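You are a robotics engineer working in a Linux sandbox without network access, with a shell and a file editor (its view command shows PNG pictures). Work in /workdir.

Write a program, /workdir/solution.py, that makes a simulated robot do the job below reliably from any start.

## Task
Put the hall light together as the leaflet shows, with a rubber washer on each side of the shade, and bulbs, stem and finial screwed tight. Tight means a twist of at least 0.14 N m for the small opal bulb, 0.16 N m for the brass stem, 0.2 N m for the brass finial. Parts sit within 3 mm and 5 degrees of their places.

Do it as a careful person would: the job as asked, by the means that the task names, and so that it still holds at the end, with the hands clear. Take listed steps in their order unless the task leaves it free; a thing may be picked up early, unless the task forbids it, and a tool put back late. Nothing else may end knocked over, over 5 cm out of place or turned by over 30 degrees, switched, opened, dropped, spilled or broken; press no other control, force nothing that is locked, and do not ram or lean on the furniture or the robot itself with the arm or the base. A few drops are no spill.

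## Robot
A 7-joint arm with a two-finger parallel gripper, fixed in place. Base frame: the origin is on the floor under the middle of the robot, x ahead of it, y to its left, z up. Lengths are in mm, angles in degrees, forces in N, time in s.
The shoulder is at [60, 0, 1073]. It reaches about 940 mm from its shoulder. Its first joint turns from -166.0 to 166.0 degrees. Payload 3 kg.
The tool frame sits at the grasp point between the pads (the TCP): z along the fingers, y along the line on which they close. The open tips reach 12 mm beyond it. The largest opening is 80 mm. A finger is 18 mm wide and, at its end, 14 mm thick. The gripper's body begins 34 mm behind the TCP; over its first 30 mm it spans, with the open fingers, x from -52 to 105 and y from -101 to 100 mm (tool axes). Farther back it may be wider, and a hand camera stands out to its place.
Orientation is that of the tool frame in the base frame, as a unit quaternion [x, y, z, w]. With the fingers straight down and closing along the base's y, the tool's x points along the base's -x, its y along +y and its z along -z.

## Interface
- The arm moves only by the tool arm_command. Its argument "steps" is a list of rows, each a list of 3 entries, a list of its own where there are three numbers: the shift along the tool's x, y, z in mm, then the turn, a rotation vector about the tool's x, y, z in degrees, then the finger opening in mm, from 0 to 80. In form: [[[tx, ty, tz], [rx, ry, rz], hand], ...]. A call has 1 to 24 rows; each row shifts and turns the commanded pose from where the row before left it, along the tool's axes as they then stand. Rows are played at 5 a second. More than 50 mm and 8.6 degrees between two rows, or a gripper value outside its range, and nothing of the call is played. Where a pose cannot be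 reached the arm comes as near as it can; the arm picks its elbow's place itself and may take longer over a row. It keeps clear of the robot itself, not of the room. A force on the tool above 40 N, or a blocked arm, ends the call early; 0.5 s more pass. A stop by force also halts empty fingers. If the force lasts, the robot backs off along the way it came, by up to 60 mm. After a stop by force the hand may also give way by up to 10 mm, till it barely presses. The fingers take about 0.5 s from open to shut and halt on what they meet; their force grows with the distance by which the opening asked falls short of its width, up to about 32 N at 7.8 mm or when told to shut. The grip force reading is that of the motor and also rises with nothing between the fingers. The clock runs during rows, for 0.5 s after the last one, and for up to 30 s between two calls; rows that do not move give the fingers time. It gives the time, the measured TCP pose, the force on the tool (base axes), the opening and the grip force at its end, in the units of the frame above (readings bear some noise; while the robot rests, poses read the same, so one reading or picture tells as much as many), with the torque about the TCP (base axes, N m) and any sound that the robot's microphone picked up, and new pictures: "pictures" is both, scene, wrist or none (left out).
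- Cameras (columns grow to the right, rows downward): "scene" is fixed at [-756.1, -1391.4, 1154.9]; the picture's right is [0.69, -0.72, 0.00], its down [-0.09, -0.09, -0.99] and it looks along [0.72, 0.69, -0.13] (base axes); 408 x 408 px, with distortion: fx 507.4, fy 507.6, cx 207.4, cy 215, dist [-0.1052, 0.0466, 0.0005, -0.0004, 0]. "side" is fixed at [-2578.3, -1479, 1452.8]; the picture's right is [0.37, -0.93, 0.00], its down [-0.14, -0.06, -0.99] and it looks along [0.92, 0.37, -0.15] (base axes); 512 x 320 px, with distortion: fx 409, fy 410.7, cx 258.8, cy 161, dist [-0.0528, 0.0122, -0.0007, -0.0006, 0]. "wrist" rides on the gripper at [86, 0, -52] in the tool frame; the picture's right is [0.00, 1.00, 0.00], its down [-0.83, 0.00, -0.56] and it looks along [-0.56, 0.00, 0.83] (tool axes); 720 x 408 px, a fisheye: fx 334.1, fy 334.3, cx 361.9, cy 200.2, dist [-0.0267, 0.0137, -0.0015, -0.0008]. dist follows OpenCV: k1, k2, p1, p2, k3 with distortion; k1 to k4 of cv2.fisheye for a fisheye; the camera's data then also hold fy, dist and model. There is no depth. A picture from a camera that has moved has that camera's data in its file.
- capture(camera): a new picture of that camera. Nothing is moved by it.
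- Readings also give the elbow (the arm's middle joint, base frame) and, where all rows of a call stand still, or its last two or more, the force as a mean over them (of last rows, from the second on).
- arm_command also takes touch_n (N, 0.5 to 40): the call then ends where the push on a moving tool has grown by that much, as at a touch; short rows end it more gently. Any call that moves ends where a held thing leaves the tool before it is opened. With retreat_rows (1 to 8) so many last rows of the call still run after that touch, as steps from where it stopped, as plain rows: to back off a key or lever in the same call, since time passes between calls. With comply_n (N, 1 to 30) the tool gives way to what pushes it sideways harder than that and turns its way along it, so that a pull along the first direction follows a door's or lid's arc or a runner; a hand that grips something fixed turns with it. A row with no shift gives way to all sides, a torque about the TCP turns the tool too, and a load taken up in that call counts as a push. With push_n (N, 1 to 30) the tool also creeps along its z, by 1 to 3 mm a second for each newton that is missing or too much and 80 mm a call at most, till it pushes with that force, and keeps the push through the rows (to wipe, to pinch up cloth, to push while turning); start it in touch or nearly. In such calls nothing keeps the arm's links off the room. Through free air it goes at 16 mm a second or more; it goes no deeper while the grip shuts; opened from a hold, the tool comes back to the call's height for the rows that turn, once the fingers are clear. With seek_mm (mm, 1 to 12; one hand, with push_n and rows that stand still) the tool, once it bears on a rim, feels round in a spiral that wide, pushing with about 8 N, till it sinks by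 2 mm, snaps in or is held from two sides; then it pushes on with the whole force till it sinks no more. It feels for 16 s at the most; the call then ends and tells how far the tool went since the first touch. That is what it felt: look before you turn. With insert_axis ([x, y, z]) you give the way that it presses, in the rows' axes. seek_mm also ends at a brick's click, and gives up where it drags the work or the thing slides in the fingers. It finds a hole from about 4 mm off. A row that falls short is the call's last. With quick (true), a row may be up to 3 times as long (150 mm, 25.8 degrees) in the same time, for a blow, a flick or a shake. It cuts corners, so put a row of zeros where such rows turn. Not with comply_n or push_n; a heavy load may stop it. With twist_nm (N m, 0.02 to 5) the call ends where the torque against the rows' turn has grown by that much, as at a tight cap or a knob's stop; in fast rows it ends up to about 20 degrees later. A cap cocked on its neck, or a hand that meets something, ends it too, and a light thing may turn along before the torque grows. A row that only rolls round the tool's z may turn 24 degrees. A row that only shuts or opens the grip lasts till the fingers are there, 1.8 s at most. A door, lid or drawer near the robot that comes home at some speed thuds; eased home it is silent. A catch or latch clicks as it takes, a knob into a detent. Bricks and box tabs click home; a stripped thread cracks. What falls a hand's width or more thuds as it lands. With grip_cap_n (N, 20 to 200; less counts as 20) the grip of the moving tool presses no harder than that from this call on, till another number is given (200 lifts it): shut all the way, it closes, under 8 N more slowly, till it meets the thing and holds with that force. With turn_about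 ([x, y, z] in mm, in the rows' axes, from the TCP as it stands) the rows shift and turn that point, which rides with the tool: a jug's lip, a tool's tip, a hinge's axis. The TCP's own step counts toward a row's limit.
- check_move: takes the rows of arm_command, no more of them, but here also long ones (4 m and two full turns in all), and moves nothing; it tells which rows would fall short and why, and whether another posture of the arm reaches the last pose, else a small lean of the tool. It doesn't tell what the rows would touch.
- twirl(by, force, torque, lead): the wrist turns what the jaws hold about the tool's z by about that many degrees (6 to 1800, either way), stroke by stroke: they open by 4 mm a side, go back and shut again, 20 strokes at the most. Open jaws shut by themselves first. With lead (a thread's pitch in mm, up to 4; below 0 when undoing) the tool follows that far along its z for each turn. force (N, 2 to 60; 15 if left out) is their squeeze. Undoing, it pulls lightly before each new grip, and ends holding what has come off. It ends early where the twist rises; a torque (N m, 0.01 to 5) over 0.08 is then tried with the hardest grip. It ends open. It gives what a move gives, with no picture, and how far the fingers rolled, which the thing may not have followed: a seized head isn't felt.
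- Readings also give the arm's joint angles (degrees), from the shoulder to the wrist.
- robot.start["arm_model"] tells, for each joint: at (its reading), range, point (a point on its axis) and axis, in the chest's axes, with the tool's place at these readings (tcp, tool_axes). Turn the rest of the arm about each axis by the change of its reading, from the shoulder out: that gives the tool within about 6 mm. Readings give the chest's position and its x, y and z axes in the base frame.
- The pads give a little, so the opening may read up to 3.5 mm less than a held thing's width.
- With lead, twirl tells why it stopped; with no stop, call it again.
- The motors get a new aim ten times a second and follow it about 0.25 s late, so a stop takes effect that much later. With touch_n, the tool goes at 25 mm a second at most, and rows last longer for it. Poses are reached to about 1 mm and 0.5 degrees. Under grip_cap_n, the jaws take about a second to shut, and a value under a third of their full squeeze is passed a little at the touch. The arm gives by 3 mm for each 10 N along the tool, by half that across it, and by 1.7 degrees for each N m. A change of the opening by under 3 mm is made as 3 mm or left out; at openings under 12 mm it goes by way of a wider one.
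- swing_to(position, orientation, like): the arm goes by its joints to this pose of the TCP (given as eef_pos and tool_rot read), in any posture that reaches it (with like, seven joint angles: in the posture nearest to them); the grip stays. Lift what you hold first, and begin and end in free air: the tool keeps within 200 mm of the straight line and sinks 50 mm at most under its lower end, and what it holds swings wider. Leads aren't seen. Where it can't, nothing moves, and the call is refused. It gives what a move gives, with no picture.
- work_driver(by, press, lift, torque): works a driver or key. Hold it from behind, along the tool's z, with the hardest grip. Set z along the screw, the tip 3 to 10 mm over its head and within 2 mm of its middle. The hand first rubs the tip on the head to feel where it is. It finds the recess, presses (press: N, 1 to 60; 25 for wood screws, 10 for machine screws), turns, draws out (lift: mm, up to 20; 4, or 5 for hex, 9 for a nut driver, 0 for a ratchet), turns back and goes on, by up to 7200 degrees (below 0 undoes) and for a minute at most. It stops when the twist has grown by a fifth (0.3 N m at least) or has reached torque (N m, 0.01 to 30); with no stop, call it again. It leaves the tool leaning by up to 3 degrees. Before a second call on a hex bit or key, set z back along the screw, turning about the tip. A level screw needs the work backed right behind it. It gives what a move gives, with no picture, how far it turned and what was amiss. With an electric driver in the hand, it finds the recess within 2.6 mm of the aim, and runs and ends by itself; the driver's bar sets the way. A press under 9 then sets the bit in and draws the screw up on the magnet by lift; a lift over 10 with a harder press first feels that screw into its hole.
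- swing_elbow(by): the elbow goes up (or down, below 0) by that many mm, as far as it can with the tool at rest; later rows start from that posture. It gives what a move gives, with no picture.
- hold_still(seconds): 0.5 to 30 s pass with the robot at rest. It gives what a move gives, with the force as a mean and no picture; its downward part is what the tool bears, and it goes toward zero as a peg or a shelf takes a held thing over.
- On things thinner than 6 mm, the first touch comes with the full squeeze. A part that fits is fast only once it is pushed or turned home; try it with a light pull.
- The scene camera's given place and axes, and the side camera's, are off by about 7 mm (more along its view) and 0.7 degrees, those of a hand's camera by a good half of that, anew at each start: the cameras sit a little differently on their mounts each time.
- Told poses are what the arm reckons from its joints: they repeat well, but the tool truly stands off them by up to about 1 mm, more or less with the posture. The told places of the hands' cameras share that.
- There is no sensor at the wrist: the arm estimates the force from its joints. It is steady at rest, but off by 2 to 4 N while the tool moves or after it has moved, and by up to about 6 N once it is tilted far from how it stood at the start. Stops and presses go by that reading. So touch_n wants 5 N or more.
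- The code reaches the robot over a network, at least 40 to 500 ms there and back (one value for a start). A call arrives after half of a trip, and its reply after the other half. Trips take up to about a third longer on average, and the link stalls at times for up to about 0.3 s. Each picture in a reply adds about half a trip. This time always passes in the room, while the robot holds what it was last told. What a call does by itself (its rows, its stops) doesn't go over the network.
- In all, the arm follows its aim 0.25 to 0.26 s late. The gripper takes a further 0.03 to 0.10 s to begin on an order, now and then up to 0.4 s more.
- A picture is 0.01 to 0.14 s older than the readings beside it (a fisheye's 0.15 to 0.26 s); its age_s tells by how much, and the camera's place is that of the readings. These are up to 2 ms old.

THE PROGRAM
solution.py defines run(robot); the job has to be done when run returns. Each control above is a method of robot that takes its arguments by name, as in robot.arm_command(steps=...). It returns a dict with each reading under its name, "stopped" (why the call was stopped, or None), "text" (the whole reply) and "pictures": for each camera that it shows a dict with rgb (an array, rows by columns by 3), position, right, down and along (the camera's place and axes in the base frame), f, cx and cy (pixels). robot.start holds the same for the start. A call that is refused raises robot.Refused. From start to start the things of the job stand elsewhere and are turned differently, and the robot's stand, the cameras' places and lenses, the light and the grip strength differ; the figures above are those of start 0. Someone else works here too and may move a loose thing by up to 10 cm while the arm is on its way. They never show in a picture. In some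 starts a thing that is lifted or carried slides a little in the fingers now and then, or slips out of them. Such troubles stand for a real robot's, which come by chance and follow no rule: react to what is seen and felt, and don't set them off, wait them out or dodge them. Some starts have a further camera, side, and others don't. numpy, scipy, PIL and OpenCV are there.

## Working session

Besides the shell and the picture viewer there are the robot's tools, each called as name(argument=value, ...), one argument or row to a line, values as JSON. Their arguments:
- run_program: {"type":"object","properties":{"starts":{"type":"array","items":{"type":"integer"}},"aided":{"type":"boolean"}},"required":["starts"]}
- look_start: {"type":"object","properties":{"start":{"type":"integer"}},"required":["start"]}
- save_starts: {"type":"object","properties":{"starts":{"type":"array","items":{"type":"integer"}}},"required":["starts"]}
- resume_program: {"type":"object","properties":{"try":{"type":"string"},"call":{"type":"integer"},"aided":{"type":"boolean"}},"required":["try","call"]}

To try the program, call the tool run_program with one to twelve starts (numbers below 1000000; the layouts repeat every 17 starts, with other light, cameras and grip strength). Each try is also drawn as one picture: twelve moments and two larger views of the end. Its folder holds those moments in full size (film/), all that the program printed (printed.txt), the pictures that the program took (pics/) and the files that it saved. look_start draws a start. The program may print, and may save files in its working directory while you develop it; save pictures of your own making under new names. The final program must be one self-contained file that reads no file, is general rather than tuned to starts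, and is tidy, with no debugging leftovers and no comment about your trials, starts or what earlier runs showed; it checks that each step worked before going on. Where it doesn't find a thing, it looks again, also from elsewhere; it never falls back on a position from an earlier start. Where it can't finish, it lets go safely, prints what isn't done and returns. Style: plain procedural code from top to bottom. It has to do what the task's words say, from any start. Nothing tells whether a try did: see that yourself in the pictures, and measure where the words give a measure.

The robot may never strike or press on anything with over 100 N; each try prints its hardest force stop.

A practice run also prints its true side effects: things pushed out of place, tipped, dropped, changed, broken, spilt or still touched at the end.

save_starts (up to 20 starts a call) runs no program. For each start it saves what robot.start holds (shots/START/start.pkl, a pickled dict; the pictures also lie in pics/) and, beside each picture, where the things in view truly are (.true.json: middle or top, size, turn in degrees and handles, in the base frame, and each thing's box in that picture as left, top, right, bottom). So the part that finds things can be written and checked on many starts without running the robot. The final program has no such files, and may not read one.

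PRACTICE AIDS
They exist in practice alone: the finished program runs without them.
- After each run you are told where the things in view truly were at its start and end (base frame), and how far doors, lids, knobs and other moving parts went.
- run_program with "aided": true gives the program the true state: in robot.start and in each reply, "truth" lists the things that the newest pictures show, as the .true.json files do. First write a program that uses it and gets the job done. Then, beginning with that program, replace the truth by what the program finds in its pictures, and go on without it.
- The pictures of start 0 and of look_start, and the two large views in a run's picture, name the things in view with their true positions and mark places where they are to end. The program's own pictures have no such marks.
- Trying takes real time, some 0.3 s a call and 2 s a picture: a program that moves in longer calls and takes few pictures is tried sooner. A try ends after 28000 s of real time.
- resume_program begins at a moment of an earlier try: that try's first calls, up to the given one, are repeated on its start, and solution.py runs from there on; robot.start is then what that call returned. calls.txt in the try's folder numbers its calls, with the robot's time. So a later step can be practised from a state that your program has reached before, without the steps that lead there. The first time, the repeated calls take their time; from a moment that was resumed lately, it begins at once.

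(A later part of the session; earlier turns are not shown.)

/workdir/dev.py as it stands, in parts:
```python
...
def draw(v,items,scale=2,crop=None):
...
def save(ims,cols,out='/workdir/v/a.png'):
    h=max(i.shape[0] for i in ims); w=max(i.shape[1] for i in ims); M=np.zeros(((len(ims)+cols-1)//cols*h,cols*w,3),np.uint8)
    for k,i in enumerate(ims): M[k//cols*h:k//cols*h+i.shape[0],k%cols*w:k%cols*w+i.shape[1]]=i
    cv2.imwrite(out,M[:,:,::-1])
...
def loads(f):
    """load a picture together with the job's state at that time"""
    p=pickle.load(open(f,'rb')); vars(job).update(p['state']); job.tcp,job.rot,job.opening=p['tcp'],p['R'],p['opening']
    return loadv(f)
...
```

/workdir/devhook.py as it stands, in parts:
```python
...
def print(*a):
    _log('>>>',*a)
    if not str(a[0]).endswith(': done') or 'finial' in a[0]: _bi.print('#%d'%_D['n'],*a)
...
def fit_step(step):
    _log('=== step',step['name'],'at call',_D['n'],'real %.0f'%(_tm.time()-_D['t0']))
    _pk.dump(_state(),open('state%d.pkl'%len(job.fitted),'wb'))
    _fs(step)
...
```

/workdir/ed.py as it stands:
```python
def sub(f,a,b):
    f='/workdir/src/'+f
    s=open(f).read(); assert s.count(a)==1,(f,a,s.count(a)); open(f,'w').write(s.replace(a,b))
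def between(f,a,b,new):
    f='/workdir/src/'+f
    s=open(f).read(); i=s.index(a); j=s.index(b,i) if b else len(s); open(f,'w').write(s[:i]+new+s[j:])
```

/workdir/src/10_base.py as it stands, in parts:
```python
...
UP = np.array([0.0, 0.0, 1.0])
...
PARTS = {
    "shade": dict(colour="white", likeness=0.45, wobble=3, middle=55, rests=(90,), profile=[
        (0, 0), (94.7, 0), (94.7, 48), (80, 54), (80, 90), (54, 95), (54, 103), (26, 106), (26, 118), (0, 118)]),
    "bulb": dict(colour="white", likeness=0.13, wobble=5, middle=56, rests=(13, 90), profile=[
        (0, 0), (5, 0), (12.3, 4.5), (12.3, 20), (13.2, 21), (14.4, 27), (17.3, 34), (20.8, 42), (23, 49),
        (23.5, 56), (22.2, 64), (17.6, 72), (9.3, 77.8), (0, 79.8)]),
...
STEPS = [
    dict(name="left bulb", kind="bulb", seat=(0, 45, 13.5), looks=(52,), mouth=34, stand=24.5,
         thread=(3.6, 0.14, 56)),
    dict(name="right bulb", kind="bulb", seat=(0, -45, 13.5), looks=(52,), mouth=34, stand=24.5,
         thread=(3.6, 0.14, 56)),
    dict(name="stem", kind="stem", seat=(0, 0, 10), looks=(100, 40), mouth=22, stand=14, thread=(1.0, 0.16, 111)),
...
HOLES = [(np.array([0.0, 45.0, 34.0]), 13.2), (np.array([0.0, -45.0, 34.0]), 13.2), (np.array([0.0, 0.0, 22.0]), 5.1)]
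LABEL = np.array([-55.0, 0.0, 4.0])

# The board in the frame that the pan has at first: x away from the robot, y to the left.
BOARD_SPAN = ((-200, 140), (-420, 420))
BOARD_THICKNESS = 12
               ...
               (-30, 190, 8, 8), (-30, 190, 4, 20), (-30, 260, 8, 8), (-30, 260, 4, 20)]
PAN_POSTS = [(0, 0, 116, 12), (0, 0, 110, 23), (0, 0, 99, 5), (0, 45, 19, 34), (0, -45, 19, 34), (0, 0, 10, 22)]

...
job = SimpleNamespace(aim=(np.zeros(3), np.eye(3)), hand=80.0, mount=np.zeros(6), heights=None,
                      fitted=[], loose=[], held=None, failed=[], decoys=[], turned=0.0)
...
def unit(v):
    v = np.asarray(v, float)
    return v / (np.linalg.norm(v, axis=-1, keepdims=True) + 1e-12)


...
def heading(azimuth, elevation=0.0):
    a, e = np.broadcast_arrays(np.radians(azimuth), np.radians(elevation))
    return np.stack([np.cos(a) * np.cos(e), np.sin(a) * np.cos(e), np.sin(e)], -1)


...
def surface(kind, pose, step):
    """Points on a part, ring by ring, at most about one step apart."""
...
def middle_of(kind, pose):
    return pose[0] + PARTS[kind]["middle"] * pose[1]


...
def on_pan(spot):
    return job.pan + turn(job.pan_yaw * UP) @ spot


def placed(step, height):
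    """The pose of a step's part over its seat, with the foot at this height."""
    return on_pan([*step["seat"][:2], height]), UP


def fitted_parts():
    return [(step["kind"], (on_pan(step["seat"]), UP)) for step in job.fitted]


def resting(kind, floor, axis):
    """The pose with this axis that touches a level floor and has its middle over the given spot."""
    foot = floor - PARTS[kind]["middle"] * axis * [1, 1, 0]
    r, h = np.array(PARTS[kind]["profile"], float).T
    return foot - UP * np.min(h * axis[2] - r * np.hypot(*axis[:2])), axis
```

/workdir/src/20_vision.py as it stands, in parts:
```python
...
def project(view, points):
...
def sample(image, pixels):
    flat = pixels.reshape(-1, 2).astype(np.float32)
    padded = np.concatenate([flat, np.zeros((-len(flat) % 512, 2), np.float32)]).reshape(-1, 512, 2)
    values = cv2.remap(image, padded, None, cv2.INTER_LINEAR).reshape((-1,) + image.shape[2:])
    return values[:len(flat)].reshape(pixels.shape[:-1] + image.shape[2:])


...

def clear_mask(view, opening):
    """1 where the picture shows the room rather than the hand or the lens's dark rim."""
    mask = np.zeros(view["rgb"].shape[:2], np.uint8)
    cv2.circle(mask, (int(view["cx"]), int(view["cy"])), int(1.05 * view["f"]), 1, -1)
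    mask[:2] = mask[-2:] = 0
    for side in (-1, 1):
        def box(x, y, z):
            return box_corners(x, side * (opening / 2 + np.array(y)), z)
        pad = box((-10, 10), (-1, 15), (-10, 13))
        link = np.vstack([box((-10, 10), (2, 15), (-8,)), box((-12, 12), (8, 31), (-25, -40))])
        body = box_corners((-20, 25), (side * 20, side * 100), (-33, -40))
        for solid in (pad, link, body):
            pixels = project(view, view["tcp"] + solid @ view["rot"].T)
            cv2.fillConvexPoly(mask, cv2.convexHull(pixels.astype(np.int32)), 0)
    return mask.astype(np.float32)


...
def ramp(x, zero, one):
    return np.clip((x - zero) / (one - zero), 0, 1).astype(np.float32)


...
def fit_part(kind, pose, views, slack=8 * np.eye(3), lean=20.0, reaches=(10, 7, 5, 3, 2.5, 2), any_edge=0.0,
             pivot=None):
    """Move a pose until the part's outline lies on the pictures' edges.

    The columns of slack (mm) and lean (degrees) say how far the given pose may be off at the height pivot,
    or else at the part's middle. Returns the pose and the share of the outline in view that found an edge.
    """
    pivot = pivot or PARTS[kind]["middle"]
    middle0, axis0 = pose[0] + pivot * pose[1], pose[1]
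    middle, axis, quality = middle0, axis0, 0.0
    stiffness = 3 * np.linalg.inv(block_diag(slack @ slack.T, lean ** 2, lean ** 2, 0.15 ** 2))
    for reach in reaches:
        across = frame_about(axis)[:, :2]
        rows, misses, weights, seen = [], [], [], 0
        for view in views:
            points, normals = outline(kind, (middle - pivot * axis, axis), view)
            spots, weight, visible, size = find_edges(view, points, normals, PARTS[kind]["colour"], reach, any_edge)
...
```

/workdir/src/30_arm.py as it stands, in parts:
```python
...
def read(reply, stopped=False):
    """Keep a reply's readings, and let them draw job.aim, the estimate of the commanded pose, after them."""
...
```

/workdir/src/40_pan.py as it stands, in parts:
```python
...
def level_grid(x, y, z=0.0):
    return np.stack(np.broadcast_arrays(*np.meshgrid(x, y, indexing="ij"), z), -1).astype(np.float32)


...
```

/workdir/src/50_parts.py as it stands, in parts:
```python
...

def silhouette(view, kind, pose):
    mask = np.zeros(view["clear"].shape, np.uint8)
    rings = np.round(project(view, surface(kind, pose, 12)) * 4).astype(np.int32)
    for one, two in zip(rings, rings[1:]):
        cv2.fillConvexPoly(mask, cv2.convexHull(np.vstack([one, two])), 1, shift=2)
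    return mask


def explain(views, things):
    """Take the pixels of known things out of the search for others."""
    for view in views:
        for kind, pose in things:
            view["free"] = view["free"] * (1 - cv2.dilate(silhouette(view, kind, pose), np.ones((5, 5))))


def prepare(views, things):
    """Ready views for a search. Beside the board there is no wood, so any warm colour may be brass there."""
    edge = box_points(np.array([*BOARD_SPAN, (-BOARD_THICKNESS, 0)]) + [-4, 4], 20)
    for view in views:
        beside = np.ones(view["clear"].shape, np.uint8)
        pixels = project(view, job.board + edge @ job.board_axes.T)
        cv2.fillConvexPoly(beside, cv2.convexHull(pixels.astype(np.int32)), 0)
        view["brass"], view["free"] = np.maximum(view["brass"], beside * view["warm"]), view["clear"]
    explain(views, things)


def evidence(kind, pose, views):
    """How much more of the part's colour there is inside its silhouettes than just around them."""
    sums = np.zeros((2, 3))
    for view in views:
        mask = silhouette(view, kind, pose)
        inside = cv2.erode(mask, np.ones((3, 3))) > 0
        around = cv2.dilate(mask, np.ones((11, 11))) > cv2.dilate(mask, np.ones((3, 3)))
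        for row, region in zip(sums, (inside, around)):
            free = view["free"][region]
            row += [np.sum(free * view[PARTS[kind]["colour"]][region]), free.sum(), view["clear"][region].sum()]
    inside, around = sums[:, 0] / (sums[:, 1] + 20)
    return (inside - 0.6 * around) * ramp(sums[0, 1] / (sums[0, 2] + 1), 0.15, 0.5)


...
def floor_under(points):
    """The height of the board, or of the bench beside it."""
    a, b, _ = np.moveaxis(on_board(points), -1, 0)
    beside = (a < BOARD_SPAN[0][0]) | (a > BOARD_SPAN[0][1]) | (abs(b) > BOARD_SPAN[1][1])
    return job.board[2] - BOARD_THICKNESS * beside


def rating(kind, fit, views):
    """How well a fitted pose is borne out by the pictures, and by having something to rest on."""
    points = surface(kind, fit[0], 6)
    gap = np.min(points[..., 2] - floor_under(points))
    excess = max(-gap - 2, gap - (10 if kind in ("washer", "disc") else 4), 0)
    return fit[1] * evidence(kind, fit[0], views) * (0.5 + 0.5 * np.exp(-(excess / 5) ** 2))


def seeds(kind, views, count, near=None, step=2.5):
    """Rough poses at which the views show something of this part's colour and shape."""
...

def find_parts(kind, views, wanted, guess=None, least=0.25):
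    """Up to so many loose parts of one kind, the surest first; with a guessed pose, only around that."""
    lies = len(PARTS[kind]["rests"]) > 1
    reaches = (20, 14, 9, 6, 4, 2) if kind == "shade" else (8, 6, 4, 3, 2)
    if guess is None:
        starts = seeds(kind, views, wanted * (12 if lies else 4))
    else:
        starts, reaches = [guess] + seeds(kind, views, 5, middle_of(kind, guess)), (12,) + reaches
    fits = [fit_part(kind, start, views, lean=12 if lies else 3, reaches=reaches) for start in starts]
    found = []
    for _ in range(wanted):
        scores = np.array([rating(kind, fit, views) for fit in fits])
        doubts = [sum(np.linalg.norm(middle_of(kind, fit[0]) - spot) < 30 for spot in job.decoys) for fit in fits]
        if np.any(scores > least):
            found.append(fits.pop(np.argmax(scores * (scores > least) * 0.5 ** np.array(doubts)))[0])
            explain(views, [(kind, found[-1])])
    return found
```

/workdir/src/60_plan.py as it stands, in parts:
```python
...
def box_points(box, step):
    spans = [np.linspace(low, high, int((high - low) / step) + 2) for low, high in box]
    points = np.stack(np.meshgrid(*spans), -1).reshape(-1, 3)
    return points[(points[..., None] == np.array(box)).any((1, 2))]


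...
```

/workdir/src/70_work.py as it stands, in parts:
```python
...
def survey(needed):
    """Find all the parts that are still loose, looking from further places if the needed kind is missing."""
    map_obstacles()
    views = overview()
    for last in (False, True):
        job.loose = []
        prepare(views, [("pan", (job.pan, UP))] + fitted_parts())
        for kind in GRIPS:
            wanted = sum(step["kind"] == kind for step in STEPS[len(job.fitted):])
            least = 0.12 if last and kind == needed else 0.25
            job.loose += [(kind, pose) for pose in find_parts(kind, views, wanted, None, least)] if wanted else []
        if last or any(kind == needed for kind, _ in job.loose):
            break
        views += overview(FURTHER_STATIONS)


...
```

View /workdir/v/a.png

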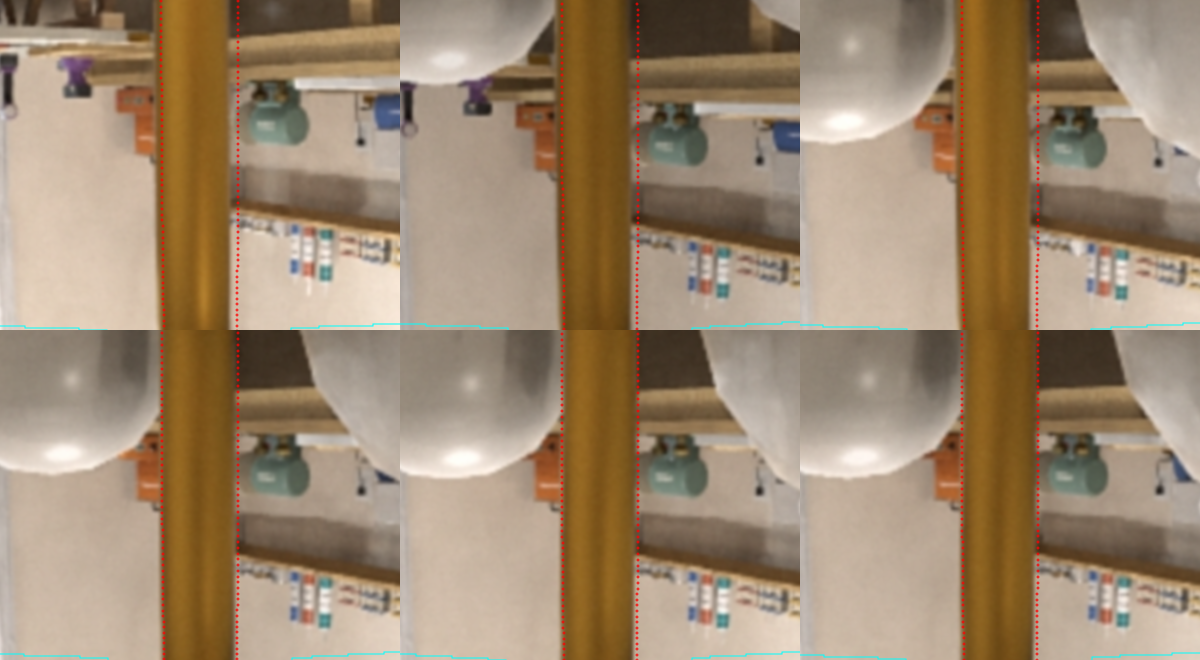

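```bash
cd /workdir && grep -H -B3 "left the tool" runs/0[2-3]*/log.txt | grep -E "left the tool|pick local" | sed 's/runs\///;s/log.txt//;s/ F \[[^]]*\]//;s/ J \[[^]]*\]//;s/; the commanded.*//;s/  */ /g' | cut -c1-190; echo; grep -H ">>>" runs/0[2-3]*/log.txt | grep -v ": done" | sed 's/runs\///;s/log.txt//' | cut -c1-150
```

```text
023_start3/- pick local mid [-0.8 0. 63.9] ax [ 0.2 0. -57.3] shade [520.5 -86.9 811. ] t0 ERR [-0.5 0.1 -0. ] t0
023_start3/:#194 677s arm_c 16 h 0.0 [520.0, -87.8, 1038.6] tilt 0 op 0.0 ['heard: thud', 'stopped in row 5: the held thing left the tool
023_start3/:>>> shade: the arm was stopped on its way (stopped in row 5: the held thing left the tool
024_start10/- pick local mid [ 0.7 0. 10.7] ax [-14.8 -0. -55.4] finial [592.9 650.5 767.7] t0 ERR [-0.1 -0.5 -0.3] t0
024_start10/:#212 752s arm_c 16 h 0.0 [592.0, 648.5, 887.3] tilt 15 op 0.0 ['stopped in row 4: the held thing left the tool
024_start10/:>>> finial: the arm was stopped on its way (stopped in row 4: the held thing left the tool
027_start200/- pick local mid [-0.4 0. 0.7] ax [-31.1 5.4 -47.8] bulb [535.1 601.1 772. ] t78
027_start200/:#40 90s arm_c 24 h 0.0 [564.7, 519.6, 830.1] tilt 42 op 0.0 ['stopped in row 7: the held thing left the tool
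027_start200/:>>> left bulb: the arm was stopped on its way (stopped in row 7: the held thing left the tool
027_start200/- pick local mid [-56.6 0. 9.5] ax [-57.2 0. 4. ] stem [687.7 475.8 762.9] t84
027_start200/:#117 425s arm_c 13 h 0.0 [627.3, 437.0, 841.0] tilt 9 op 0.0 ['heard: thud', 'stopped in row 4: the held thing left the tool
027_start200/:>>> stem: the arm was stopped on its way (stopped in row 4: the held thing left the tool
027_start200/- pick local mid [-0.1 0. 3.3] ax [-35.9 0. -44.7] stem [563.2 614.1 762.7] t84
027_start200/:#154 516s arm_c 23 h 0.0 [533.0, 623.7, 877.6] tilt 45 op 0.0 ['stopped in row 4: the held thing left the tool
027_start200/:>>> stem: the arm was stopped on its way (stopped in row 4: the held thing left the tool
027_start201/- pick local mid [-0.1 0. 8.4] ax [-57.1 0. 5.2] stem [459.4 -36.6 756.8] t95
027_start201/:#104 376s arm_c 14 h 0.0 [542.1, 0.6, 821.4] tilt 3 op 0.0 ['stopped in row 6: the held thing left the tool
027_start201/:>>> stem: the arm was stopped on its way (stopped in row 6: the held thing left the tool
027_start201/- pick local mid [ 0.3 0. 10.6] ax [ 0. 0. -57.3] finial [819.7 80. 766.8] t0
027_start201/:#237 778s arm_c 17 h 0.0 [819.5, 80.2, 874.9] tilt 0 op 0.0 ['stopped in row 3: the held thing left the tool
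027_start201/:>>> finial: the arm was stopped on its way (stopped in row 3: the held thing left the tool
030_start211/- pick local mid [-0.3 0. 5.1] ax [-42.8 -0.1 -38.1] bulb [161.1 654.1 772.6] t78
030_start211/:#36 80s arm_c 22 h 0.0 [230.7, 574.1, 849.0] tilt 8 op 0.0 ['stopped in row 8: the held thing left the tool
030_start211/:>>> left bulb: the arm was stopped on its way (stopped in row 8: the held thing left the tool
030_start214/:#99 191s arm_c 5 6 h 0.0 [543.6, 365.2, 845.8] tilt 63 op 0.0 ['stopped in row 4: the held thing left the tool

022_start4/:>>> stem: the stem does not go into its place
022_start4/:>>> finial: the finial does not sit in its place
022_start4/:>>> finial: the finial is nowhere to be seen
022_start4/:>>> finial: the finial is nowhere to be seen
022_start4/:>>> finial: the finial is nowhere to be seen
022_start4/:>>> finial: the arm was stopped on its way
022_start4/:>>> finial: the finial is nowhere to be seen
022_start4/:>>> finial: the finial is nowhere to be seen
022_start4/:>>> finial: the arm was stopped on its way
022_start4/:>>> Stopped: the finial could not be fitted. Not done: finial.
023_start3/:>>> shade: the arm was stopped on its way (stopped in row 5: the held thing left the tool; the commanded pose is now the measured one)
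023_start3/:>>> upper washer: the upper washer does not sit in its place
023_start3/:>>> upper washer: the washer is nowhere to be seen
023_start3/:>>> upper washer: the washer is nowhere to be seen
023_start3/:>>> upper washer: the washer is nowhere to be seen
023_start3/:>>> Stopped: the upper washer could not be fitted. Not done: upper washer, trim disc, finial.
024_start10/:>>> finial: the arm was stopped on its way (stopped in row 4: the held thing left the tool; the commanded pose is now the measured one)
024_start16/:>>> finial: there is no way to grip the finial where it is
024_start16/:>>> finial: there is no way to grip the finial where it is
024_start21/:>>> finial: the finial turns without getting tight
024_start21/:>>> finial: the finial turns without getting tight
024_start21/:>>> finial: the finial turns without getting tight
024_start21/:>>> finial: the finial turns without getting tight
024_start21/:>>> Stopped: the finial could not be fitted. Not done: finial.
024_start9/:>>> stem: the stem does not go into its place
026_start112/:>>> Stopped: the pan's sockets can't be made out. Not done: left bulb, right bulb, stem, lower washer, shade, upper washer, trim disc, f
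027_start200/:>>> left bulb: the arm was stopped on its way (stopped in row 7: the held thing left the tool; the commanded pose is now the measured on
027_start200/:>>> stem: the arm was stopped on its way (stopped in row 4: the held thing left the tool; the commanded pose is now the measured one)
027_start200/:>>> stem: the arm was stopped on its way (stopped in row 4: the held thing left the tool; the commanded pose is now the measured one)
027_start200/:>>> upper washer: there is no way to grip the washer where it is
027_start200/:>>> upper washer: the fingers did not close on the washer as they should
027_start200/:>>> upper washer: the fingers did not close on the washer as they should
027_start200/:>>> upper washer: the fingers did not close on the washer as they should
027_start200/:>>> Stopped: the upper washer could not be fitted. Not done: upper washer, trim disc, finial.
027_start201/:>>> stem: the arm was stopped on its way (stopped in row 6: the held thing left the tool; the commanded pose is now the measured one)
027_start201/:>>> finial: the arm was stopped on its way (stopped in row 3: the held thing left the tool; the commanded pose is now the measured one)
027_start201/:>>> finial: the finial is nowhere to be seen
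027_start201/:>>> finial: the finial is nowhere to be seen
027_start201/:>>> finial: the finial is nowhere to be seen
027_start201/:>>> Stopped: the finial could not be fitted. Not done: finial.
027_start207/:>>> shade: the shade is no longer where it was
027_start208/:>>> lower washer: the lower washer does not go into its place
027_start208/:>>> lower washer: there is no way to grip the washer where it is
027_start208/:>>> upper washer: the fingers did not close on the washer as they should
027_start208/:>>> upper washer: the fingers did not close on the washer as they should
027_start208/:>>> upper washer: the fingers did not close on the washer as they should
027_start208/:>>> upper washer: the fingers did not close on the washer as they should
027_start208/:>>> Stopped: the upper washer could not be fitted. Not done: upper washer, trim disc, finial.
027_start209/:>>> finial: the arm falls short of a pose
030_start211/:>>> left bulb: the arm was stopped on its way (stopped in row 8: the held thing left the tool; the commanded pose is now the measured on
030_start214/:>>> left bulb: the bulb has slipped in the fingers
030_start214/:>>> right bulb: the bulb is nowhere to be seen
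030_start214/:>>> right bulb: the bulb is nowhere to be seen
030_start214/:>>> right bulb: the bulb is nowhere to be seen
030_start214/:>>> right bulb: the bulb is nowhere to be seen
030_start214/:>>> Stopped: the right bulb could not be fitted. Not done: right bulb, stem, lower washer, shade, upper washer, trim disc, finial.
```

```bash
cd /workdir && cat > t35.py <<'E'
import sys,re,glob,collections
for_kind=collections.defaultdict(list)
for d in sys.argv[1:]:
    op=None;op0=None;kind=None;first=False;q=None
    for l in open(d+'/log.txt'):
        m=re.search(r' op ([\d.]+)',l)
        if m: op=float(m[1]); call=l.split()[0]
        if l.strip().startswith('pick'):
            kind=re.search(r'\] (\w+) \[',l[l.index('ax'):])[1]; op0=op; rec=dict(d=d[5:],call=call,op0=op,ops=[],qs=[],sl=[]); for_kind[kind].append(rec)
        if l.strip().startswith('sight_held') and 'LOGFAIL' not in l:
            rec['ops'].append(op); rec['qs'].append(float(l.split()[-1])); rec['sl'].append(float(l.split()[2]))
for k,rs in for_kind.items():
    rs=[r for r in rs if r['qs']]
    import numpy as np
    print(k,len(rs),'dop pct',np.percentile([min(r['ops'])-r['op0'] for r in rs],[0,3,10,50,100]).round(1),'q',np.percentile([r['qs'][0] for r in rs],[0,3,10,50,100]).round(2))
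    for r in rs:
        if min(r['ops'])-r['op0']<-0.8 or min(r['qs'])<0.35 or max(np.abs(r['sl']))>3: print('   ',r['d'],r['call'],r['op0'],r['ops'][:4],r['qs'][:6],r['sl'][:6])
E
python3 t35.py runs/02[467]_* runs/030_*
```

```text
bulb 70 dop pct [-4.1 -0.3  0.   0.   0. ] q [0.   0.36 0.48 0.66 0.83]
    026_start106 #61 45.8 [45.8, 45.8] [0.32, 0.4] [2.9, 0.1]
    027_start200 #66 45.5 [45.5] [0.64] [-3.9]
    030_start208 #60 45.9 [45.9] [0.48] [-3.6]
    030_start214 #36 45.9 [42.6, 42.4, 42.0, 42.0] [0.0, 0.01, 0.02, 0.02, 0.02, 0.02] [0.0, 0.0, 0.0, 0.0, 0.0, 0.0]
stem 34 dop pct [-0.5 -0.4  0.   0.   0. ] q [0.   0.   0.63 0.88 0.96]
    026_start110 #85 8.8 [8.8, 8.8] [0.0, 0.0] [0.0, 0.0]
    030_start212 #82 9.0 [9.0, 9.0] [0.0, 0.0] [0.0, 0.0]
washer 67 dop pct [-2.  -1.4  0.   0.   0. ] q [0.6  0.66 0.71 0.89 1.  ]
    027_start208 #123 31.0 [30.4, 30.0, 30.0, 29.7] [0.78, 0.23, 0.15, 0.26, 0.43, 0.12] [-1.7, 0.0, 0.0, 0.0, -1.1, 0.0]
    027_start208 #278 31.0 [29.4, 29.0, 29.0, 29.0] [0.75, 0.88, 0.9, 0.87] [-1.0, -1.2, -0.8, -1.0]
    030_start201 #138 31.3 [29.9] [0.82] [0.1]
shade 34 dop pct [-2.5 -2.1 -0.5  0.   0. ] q [0.72 0.73 0.75 0.8  0.86]
    027_start205 #168 52.1 [49.6] [0.83] [-5.0]
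    030_start217 #146 51.7 [49.6] [0.73] [-1.5]
disc 32 dop pct [-0.5 -0.4  0.   0.   0. ] q [0.53 0.59 0.68 0.77 0.97]
    027_start205 #207 40.0 [40.0] [0.8] [-3.6]
    030_start215 #179 42.6 [42.8, 42.6] [0.75, 0.75] [3.1, 0.9]
finial 31 dop pct [-1.1 -1.1 -0.3  0.   0. ] q [0.38 0.4  0.42 0.5  0.66]
    026_start108 #222 26.5 [26.5, 26.5, 26.5, 26.5] [0.4, 0.54, 0.42, 0.44, 0.49, 0.32] [1.0, 1.3, 0.5, 0.3, 1.1, 0.4]
    027_start202 #184 25.6 [25.6, 24.5, 24.5, 24.5] [0.52, 0.4, 0.36, 0.47, 0.44, 0.38] [1.3, 0.0, 1.1, -0.1, 1.2, -0.2]
    027_start207 #260 24.6 [24.6, 24.6] [0.52, 0.46] [-3.5, -3.4]
    030_start212 #189 25.7 [24.6, 24.6] [0.45, 0.42] [-0.0, 0.4]
    030_start217 #202 24.5 [24.5, 24.5] [0.66, 0.6] [-6.0, -0.5]
```

```bash
cd /workdir && cp -r src src_old4 && cat ed.py mkres.py t33.py sv.sh; cat runs/030_start214/calls.txt | sed -n '1,6p;100,106p' | cut -c1-200; grep -n "picture" runs/030_start214/log.txt | awk -F'[#: ]' '{printf $3" "}'
```

```text
def sub(f,a,b):
    f='/workdir/src/'+f
    s=open(f).read(); assert s.count(a)==1,(f,a,s.count(a)); open(f,'w').write(s.replace(a,b))
def between(f,a,b,new):
    f='/workdir/src/'+f
    s=open(f).read(); i=s.index(a); j=s.index(b,i) if b else len(s); open(f,'w').write(s[:i]+new+s[j:])
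# mkres.py run picture exp.py : dev solution that restores the job's state at that picture and runs exp()
import sys,glob,pickle,base64
d,n,e=sys.argv[1:4]
st=pickle.load(open('runs/%s/p%03d.pkl'%(d,int(n)),'rb'))['state']
s0=pickle.load(open('shots/0/start.pkl','rb'))
blob=base64.b64encode(pickle.dumps((st,s0['arm_model'],s0['chest position']))).decode()
src=''.join(open(f).read() for f in sorted(glob.glob('src/[1-8]*.py')))+open('devhook.py').read()
open('solution.py','w').write(src+'''
import base64
def _run(robot):
    st,am,cp=_pk.loads(base64.b64decode(%r))
    vars(job).update({k:v for k,v in st.items()})
    job.fitted=STEPS[:len(job.fitted)]
    robot.start.setdefault('arm_model',am); robot.start.setdefault('chest position',cp)
    job.robot=robot; read(robot.start,True); map_obstacles()
    exp()
'''%blob+open(e).read())
from dev import *
import re
# replay every survey of the given runs; compare with the truth of the pictures (aided) or with what the run found
def centre(kind,pose): return pose[0]+pose[1]*PARTS[kind]['profile'][-1][1]/2
def surveys(d):
    L=open(d+'/log.txt').read().split('\n'); pics=[]; out=[]; prev=''
    for l in L:
        m=re.match(r'#(\d+) picture',l)
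        if m: pics.append(int(m[1]))
        elif 'find_parts' in l:
            if 'find_parts' not in prev and len(pics)>=5: out.append((pics[-10:] if len(pics)>=10 and out else pics[-5:],[]))
            if out and (len(pics)>=5 or 'find_parts' in prev and flag): out[-1][1].append(l); flag=True
            else: flag=False
            pics=[]
        elif re.search('fit_pan|seen_at|lower|follow',l): pics=[]
        prev=l
    return out
_r=rating; R=[]
def rating(kind,fit,views):
    r=_r(kind,fit,views); R.append((r,middle_of(kind,fit[0]))); return r
import dev; dev.rating=rating
if __name__=='__main__':
  for a in sys.argv[1:]:
    d,_,k=a.partition(':'); S=surveys(d)
    for i,(ns,lines) in enumerate(S):
        if k!='all' and i!=int(k or 0): continue
        t0=time.time(); vs=[loads(d+'/p%03d.pkl'%n) for n in ns]; job.fitted=STEPS[:len(job.fitted)]
        tr=[(t['name'].split()[-1],np.array(t['centre'])) for v in vs for t in v['truth'] or []]
        tr=tr or [(m[0],np.array(m[1].split(),float)) for l in lines for m in re.findall(r'(\w+) \[([^]]*)\]',l)]
        prepare(vs,[('pan',(job.pan,UP))]+fitted_parts()); out=[]
        for kind in GRIPS:
            n=sum(s['kind']==kind for s in STEPS[len(job.fitted):])
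            if not n: continue
            R.clear(); f=find_parts(kind,vs,n)
            for p in f:
                e=min([np.linalg.norm(c-centre(kind,p)) for k2,c in tr if k2==kind],default=999)
                out.append('%s %.2f%s'%(kind[:2],max(r for r,m in R if np.linalg.norm(m-middle_of(kind,p))<1e-6),'' if e<6 else ' OFF%.0f %s'%(e,centre(kind,p).round())))
            if len(f)<n: out.append('MISS '+kind)
            false=max([r for r,m in R if all(np.linalg.norm(m-middle_of(kind,p))>60 for p in f)],default=0)
            if false>.15: out.append('(%.2f)'%false)
        print(d[5:],i,len(ns),'%.0fs'%(time.time()-t0),*out,flush=True)
(python3 t33.py $(ls -d runs/027_* | sed 's/$/:all/') > /tmp/a.txt & python3 t33.py runs/026_start{102,104,107,109,111,113} runs/024_start{1,3,6,8,9,10,11,12,14,15} > /tmp/b.txt; wait); cat /tmp/a.txt /tmp/b.txt
1 3.6 s arm_command
2 3.9 s capture
3 7.3 s arm_command
4 7.6 s capture
5 10.7 s arm_command
6 11.0 s capture
100 192.9 s arm_command
101 193.2 s capture
102 195.0 s arm_command
103 196.4 s arm_command
104 200.3 s arm_command
105 200.6 s capture
106 205.6 s arm_command
2 4 6 8 10 12 14 16 20 22 24 26 28 30 32 34 38 42 46 50 54 58 62 66 70 74 78 82 86 90 94 98 101 105 107 109 111 113 115 117 119 121 123 128 134 140 143 146 148 150 152 154 158 160 162 165 167 170 173 177 179 181 183 185 187 189 191 193 195 198 200 202 205 208 210 212 214 216 218 220 222 225 227 231 233 237 239 241 243 245 247 249 251 253 255 258 260 262 265 268 270 272 274 276 278 280 282 285 287 289 292 296 298 300 302 304 306 308 310 312 314 317 319 321 324 328 330 332 334 336 340 342 344 347 349 352 355 
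```

```bash
cd /workdir && python3 - <<'E'
from ed import *
sub('20_vision.py','''def clear_mask(view, opening):''','''def hull(view, points):
    """A mask of the pixels that these points enclose."""
    corners = cv2.convexHull(np.round(4 * project(view, points.reshape(-1, 3))).astype(np.int32))
    return cv2.fillConvexPoly(np.zeros(view["rgb"].shape[:2], np.uint8), corners, 1, shift=2)


def clear_mask(view, opening):''')
sub('20_vision.py','''            pixels = project(view, view["tcp"] + solid @ view["rot"].T)
            cv2.fillConvexPoly(mask, cv2.convexHull(pixels.astype(np.int32)), 0)
''','''            mask &= 1 - hull(view, view["tcp"] + solid @ view["rot"].T)
''')
between('50_parts.py','def silhouette(','def explain(','''def silhouette(view, kind, pose):
    rings = surface(kind, pose, 12)
    return np.max([hull(view, rings[i:i + 2]) for i in range(len(rings) - 1)], axis=0)


def bare_plate(view):
    """A mask of the pan's white plate between its rim and its sockets."""
    def circles(x, y, radius, *heights):
        return hull(view, np.array([on_pan([x, y, z]) + radius * heading(np.arange(0, 360, 10)) for z in heights]))

    mask = circles(0, 0, PLATE_RADIUS - 2, PLATE_HEIGHT) & circles(0, 0, PLATE_RADIUS, 23)
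    for x, y, radius, top in PAN_POSTS[3:]:
        mask &= 1 - circles(x, y, radius + 1, PLATE_HEIGHT, top)
    return mask


''')
between('50_parts.py','def prepare(','def evidence(','''def prepare(views, things):
    """Ready views for a search. Beside the board there is no wood, so any warm colour may be brass there."""
    edge = box_points(np.array([*BOARD_SPAN, (-BOARD_THICKNESS, 0)]) + [-4, 4], 20)
    for view in views:
        beside = 1 - hull(view, job.board + edge @ job.board_axes.T)
        view["brass"], view["free"] = np.maximum(view["brass"], beside * view["warm"]), view["clear"]
    explain(views, things)


def in_pan(points):
    return np.linalg.norm((points - job.pan)[..., :2], axis=-1) < PLATE_RADIUS


def camouflaged(kind, pose):
    """Whether the part is white on white, so that only its edges tell."""
    return kind == "bulb" and in_pan(middle_of(kind, pose))


''')
sub('50_parts.py','''    return (inside - 0.6 * around) * ramp''','''    return (inside - (0 if camouflaged(kind, pose) else 0.6) * around) * ramp''')
sub('50_parts.py','''    """The height of the board, or of the bench beside it."""''','''    """The height of the board, of the bench beside it, or of the pan's plate."""''')
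sub('50_parts.py','''    return job.board[2] - BOARD_THICKNESS * beside
''','''    return job.board[2] - BOARD_THICKNESS * beside + PLATE_HEIGHT * in_pan(points)
''')
sub('10_base.py','''PAN_POSTS = [(0, 0, 116, 12), (0, 0, 110, 23), (0, 0, 99, 5), (0, 45, 19, 34), (0, -45, 19, 34), (0, 0, 10, 22)]''',
'''PAN_POSTS = [(0, 0, 116, 12), (0, 0, 110, 23), (0, 0, PLATE_RADIUS, PLATE_HEIGHT),
             (0, 45, 19, 34), (0, -45, 19, 34), (0, 0, 10, 22)]''')
sub('10_base.py','''LABEL = np.array([-55.0, 0.0, 4.0])
''','''LABEL = np.array([-55.0, 0.0, 4.0])
PLATE_RADIUS, PLATE_HEIGHT = 99, 5
''')
sub('50_parts.py','''def find_parts(kind,''','''def bulbs_in_pan(views):
    """Rough poses of bulbs that lie on the pan's white plate, told by the round edge of the globe."""
    grid = job.pan + level_grid(*[np.arange(-84, 85, 3)] * 2, PLATE_HEIGHT + 23.5)
    score = np.zeros(grid.shape[:2], np.float32)
    for view in views:
        ray = unit(grid - view["eye"])[:, :, None]
        ring = unit(np.cross(ray, heading(np.arange(0, 360, 12))))
        inner, outer = (project(view, grid[:, :, None] + radius * ring) for radius in (21, 26))
        contrast = np.linalg.norm(sample(view["rgb"], inner) - sample(view["rgb"], outer), axis=3)
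        score += np.mean(ramp(contrast, 5, 30) * sample(view["white"], inner), 2) * sample(view["free"], inner).mean(2)
    score *= (score >= cv2.dilate(score, np.ones((13, 13)))) & (score > 0)
    spots = grid.reshape(-1, 3)[np.argsort(-score.ravel())[:min(3, np.count_nonzero(score))]]
    return [resting("bulb", spot - 23.5 * UP, heading(azimuth, 13)) for spot in spots for azimuth in range(0, 360, 30)]


def find_parts(kind,''')
sub('50_parts.py','''        starts = seeds(kind, views, wanted * (12 if lies else 4))
''','''        starts = seeds(kind, views, wanted * (12 if lies else 4)) + (bulbs_in_pan(views) if kind == "bulb" else [])
''')
sub('50_parts.py','''    fits = [fit_part(kind, start, views, lean=12 if lies else 3, reaches=reaches) for start in starts]
''','''    fits = [fit_part(kind, start, views, lean=12 if lies else 3, reaches=reaches) for start in starts]
''')
sub('20_vision.py','''    pivot = pivot or PARTS[kind]["middle"]
''','''    pivot, any_edge = pivot or PARTS[kind]["middle"], 0.4 if camouflaged(kind, pose) else any_edge
''')
sub('70_work.py','''    """Find all the parts that are still loose, looking from further places if the needed kind is missing."""''',
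'''    """Find all the parts that are still loose. If the needed kind is missing, look further and into the pan."""''')
sub('70_work.py','''        prepare(views, [("pan", (job.pan, UP))] + fitted_parts())
''','''        prepare(views, [("pan", (job.pan, UP))])
        for view in views if last else []:
            view["free"] = np.maximum(view["free"], view["clear"] * bare_plate(view))
        explain(views, fitted_parts())
''')
E
cat > t36.py <<'E'
from dev import *
import dev
d=sys.argv[1]; kind=sys.argv[2]
vs=[loads('runs/%s/p%03d.pkl'%(d,int(n))) for n in sys.argv[3:]]; job.fitted=STEPS[:len(job.fitted)]
t0=time.time()
prepare(vs,[("pan",(job.pan,UP))])
for v in vs: v['free']=np.maximum(v['free'],v['clear']*bare_plate(v))
explain(vs,fitted_parts())
_r=rating;R=[]
def rating(kind,fit,views):
    r=_r(kind,fit,views); R.append((r,fit[1],middle_of(kind,fit[0]),fit[0][1])); return r
dev.rating=rating
fr=[v['free'].copy() for v in vs]
f=find_parts(kind,vs,1,None,0.12); print(time.time()-t0)
for r in sorted(R,key=lambda r:-r[0])[:12]: print('%.2f q %.2f'%r[:2],r[2],r[3])
ims=[]
for v,m in zip(vs,fr):
    v['clear']=m; ims.append(draw(v,[(kind,p) for p in f],2,(400,330)))
save(ims,4)
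E
python3 t36.py 030_start214 bulb 179 181 183 185 187 189 191 193 195 198
```

```text
6.436631441116333
0.68 q 0.68 [615.29 335.01 781.14] [ 0.72 -0.66  0.21]
0.56 q 0.58 [615.69 335.05 781.39] [ 0.97 -0.18  0.15]
0.50 q 0.59 [614.43 334.39 781.64] [-0.77 -0.5   0.4 ]
0.46 q 0.47 [615.37 335.62 781.71] [0.52 0.84 0.17]
0.45 q 0.46 [615.21 336.07 780.89] [0.1  0.96 0.26]
0.45 q 0.46 [568.17 304.79 782.73] [-0.98 -0.14  0.16]
0.45 q 0.56 [613.68 335.82 781.78] [-0.86  0.35  0.37]
0.45 q 0.52 [613.45 335.08 781.75] [-0.94 -0.04  0.34]
0.42 q 0.43 [569.32 305.26 781.37] [-0.93  0.24  0.27]
0.41 q 0.52 [614.8  334.36 781.48] [-0.53 -0.84  0.15]
0.40 q 0.42 [571.44 308.59 777.85] [ 0.59  0.81 -0.03]
0.40 q 0.51 [615.5  335.08 781.59] [0.86 0.36 0.37]
```

View /workdir/v/a.png

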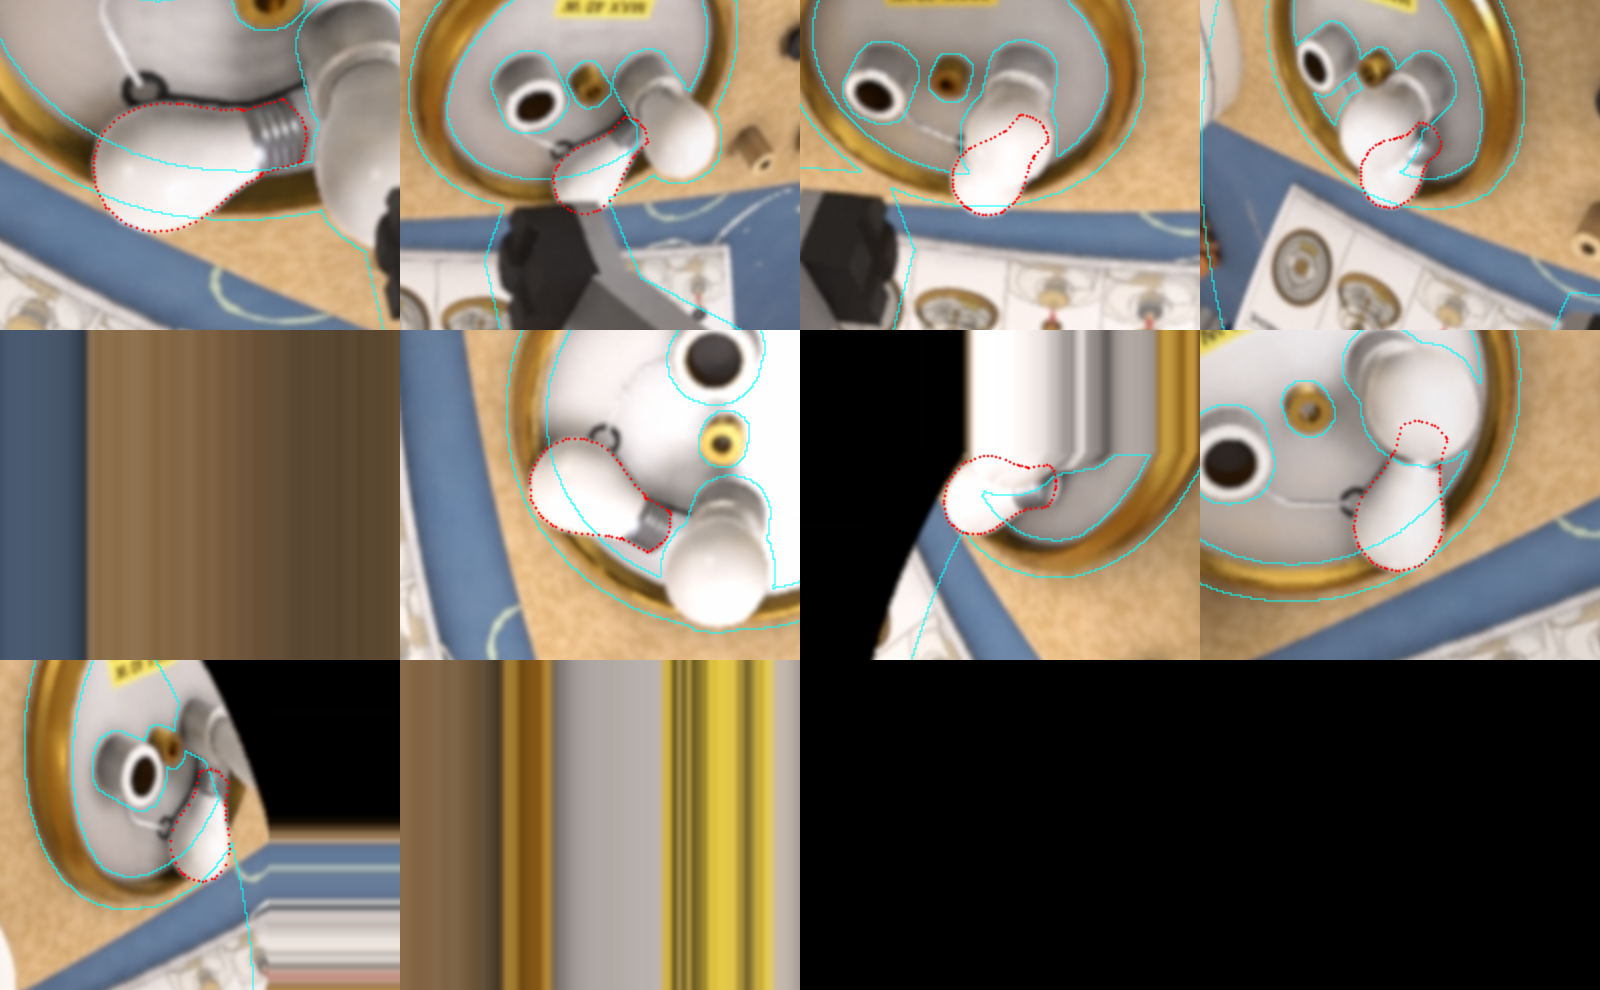

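```bash
cd /workdir && python3 - <<'E'
from ed import *
sub('50_parts.py','''    return fit[1] * evidence(kind, fit[0], views) * (0.5 + 0.5 * np.exp(-(excess / 5) ** 2))
''','''    edges = fit[1] ** 2 if camouflaged(kind, fit[0]) else fit[1]
    return edges * evidence(kind, fit[0], views) * (0.5 + 0.5 * np.exp(-(excess / 5) ** 2))
''')
sub('70_work.py','''If the needed kind is missing, look further and into the pan.''','''If one is missing, look from further places and into the pan.''')
sub('70_work.py','''        if last or any(kind == needed for kind, _ in job.loose):
''','''        if last or len(job.loose) + len(job.fitted) == len(STEPS):
''')
E
cat > t37.py <<'E'
from dev import *
import re
# seen_at for bulbs, replayed; also against the other (empty) socket
for d in sys.argv[1:]:
    L=open(d+'/log.txt').read().split('=== step ')
    out=[]
    for k in (1,2):
        if k>=len(L): continue
        pics=[]
        for l in L[k].split('\n'):
            m=re.match(r'#(\d+) picture',l)
            if m: pics.append(int(m[1]))
            elif 'seen_at' in l:
                n=1 if not out or 'fit_pan' not in L[k][L[k].index(l):].split('\n')[1] else 2
                vs=[loads(d+'/p%03d.pkl'%p) for p in pics[-n:]]; job.fitted=STEPS[:len(job.fitted)]
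                for st,tag in ((STEPS[k-1],''),)+(((STEPS[1],'EMPTY'),) if k==1 else ()):
                    h=24.5 if n==1 else 13.5; ex=placed(st,h)
                    pose,q=fit_part('bulb',ex,vs,np.diag([2,2,6]),3,(14,9,6,4,2,2),0.4)
                    a=np.linalg.norm((middle_of('bulb',pose)-middle_of('bulb',ex))[:2])
                    out.append('%s%d:%.2f%s%s'%(tag[:1],n,q*evidence('bulb',pose,vs),'*' if a>8 else '','N' if 'None' in l and not tag else ''))
    print(d[5:],*out,flush=True)
E
python3 t37.py runs/030_* runs/027_*
```

```text
030_start200 1:0.82 E1:0.23 2:0.73 E2:0.09 1:0.67 2:0.69
030_start201 1:0.82 E1:0.21 2:0.69 E2:0.09 1:0.70 2:0.69
030_start208 1:0.81 E1:0.20 2:0.74 E2:0.03 1:0.71 2:0.77
030_start209 1:0.83 E1:0.23 2:0.75 E2:0.10 1:0.72 2:0.61
030_start211 1:0.14N E1:0.05 1:0.78 E1:0.21 2:0.72 E2:0.10 1:0.66 2:0.66
030_start212 1:0.81 E1:0.21 2:0.76 E2:0.09 1:0.61 2:0.73
030_start213 1:0.87 E1:0.22 2:0.77 E2:0.11 1:0.73 2:0.67
030_start214 1:0.32N E1:0.03 1:0.79 E1:0.24 2:0.62 E2:0.04 2:0.18N 2:0.21N 2:0.25N
030_start215 1:0.81 E1:0.28 2:0.74 E2:0.11 1:0.72 2:0.67
030_start216 1:0.84 E1:0.29 2:0.73 E2:0.09 1:0.71 2:0.70
030_start217 1:0.80 E1:0.30 2:0.69 E2:0.12 1:0.63 2:0.68
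030_start218 1:0.81 E1:0.29 2:0.74 E2:0.05 1:0.75 2:0.75
027_start112 1:0.78 E1:0.23 2:0.77 E2:0.11 1:0.71 2:0.73
027_start200 1:0.28N E1:0.02 1:0.82 E1:0.24 2:0.71 E2:0.04 1:0.70 2:0.65
027_start201 1:0.81 E1:0.23 2:0.66 E2:0.04 1:0.68 2:0.71
027_start202 1:0.88 E1:0.17 2:0.68 E2:0.03 1:0.73 2:0.66
027_start203 1:0.83 E1:0.20 2:0.75 E2:0.09 1:0.70 2:0.65
027_start204 1:0.85 E1:0.21 2:0.75 E2:0.08 1:0.72 2:0.71
027_start205 1:0.81 E1:0.25 2:0.75 E2:0.11 1:0.70 2:0.72
027_start206 1:0.85 E1:0.24 2:0.78 E2:0.09 1:0.75 2:0.72
027_start207 1:0.83 E1:0.29 2:0.76 E2:0.10 1:0.73 2:0.69
027_start208 1:0.83 E1:0.20 2:0.72 E2:0.04 1:0.73 2:0.77
027_start209 1:0.83 E1:0.21 2:0.69 E2:0.04 1:0.71 2:0.62
027_start210 1:0.83 E1:0.25 2:0.70 E2:0.04 1:0.72 2:0.70
```

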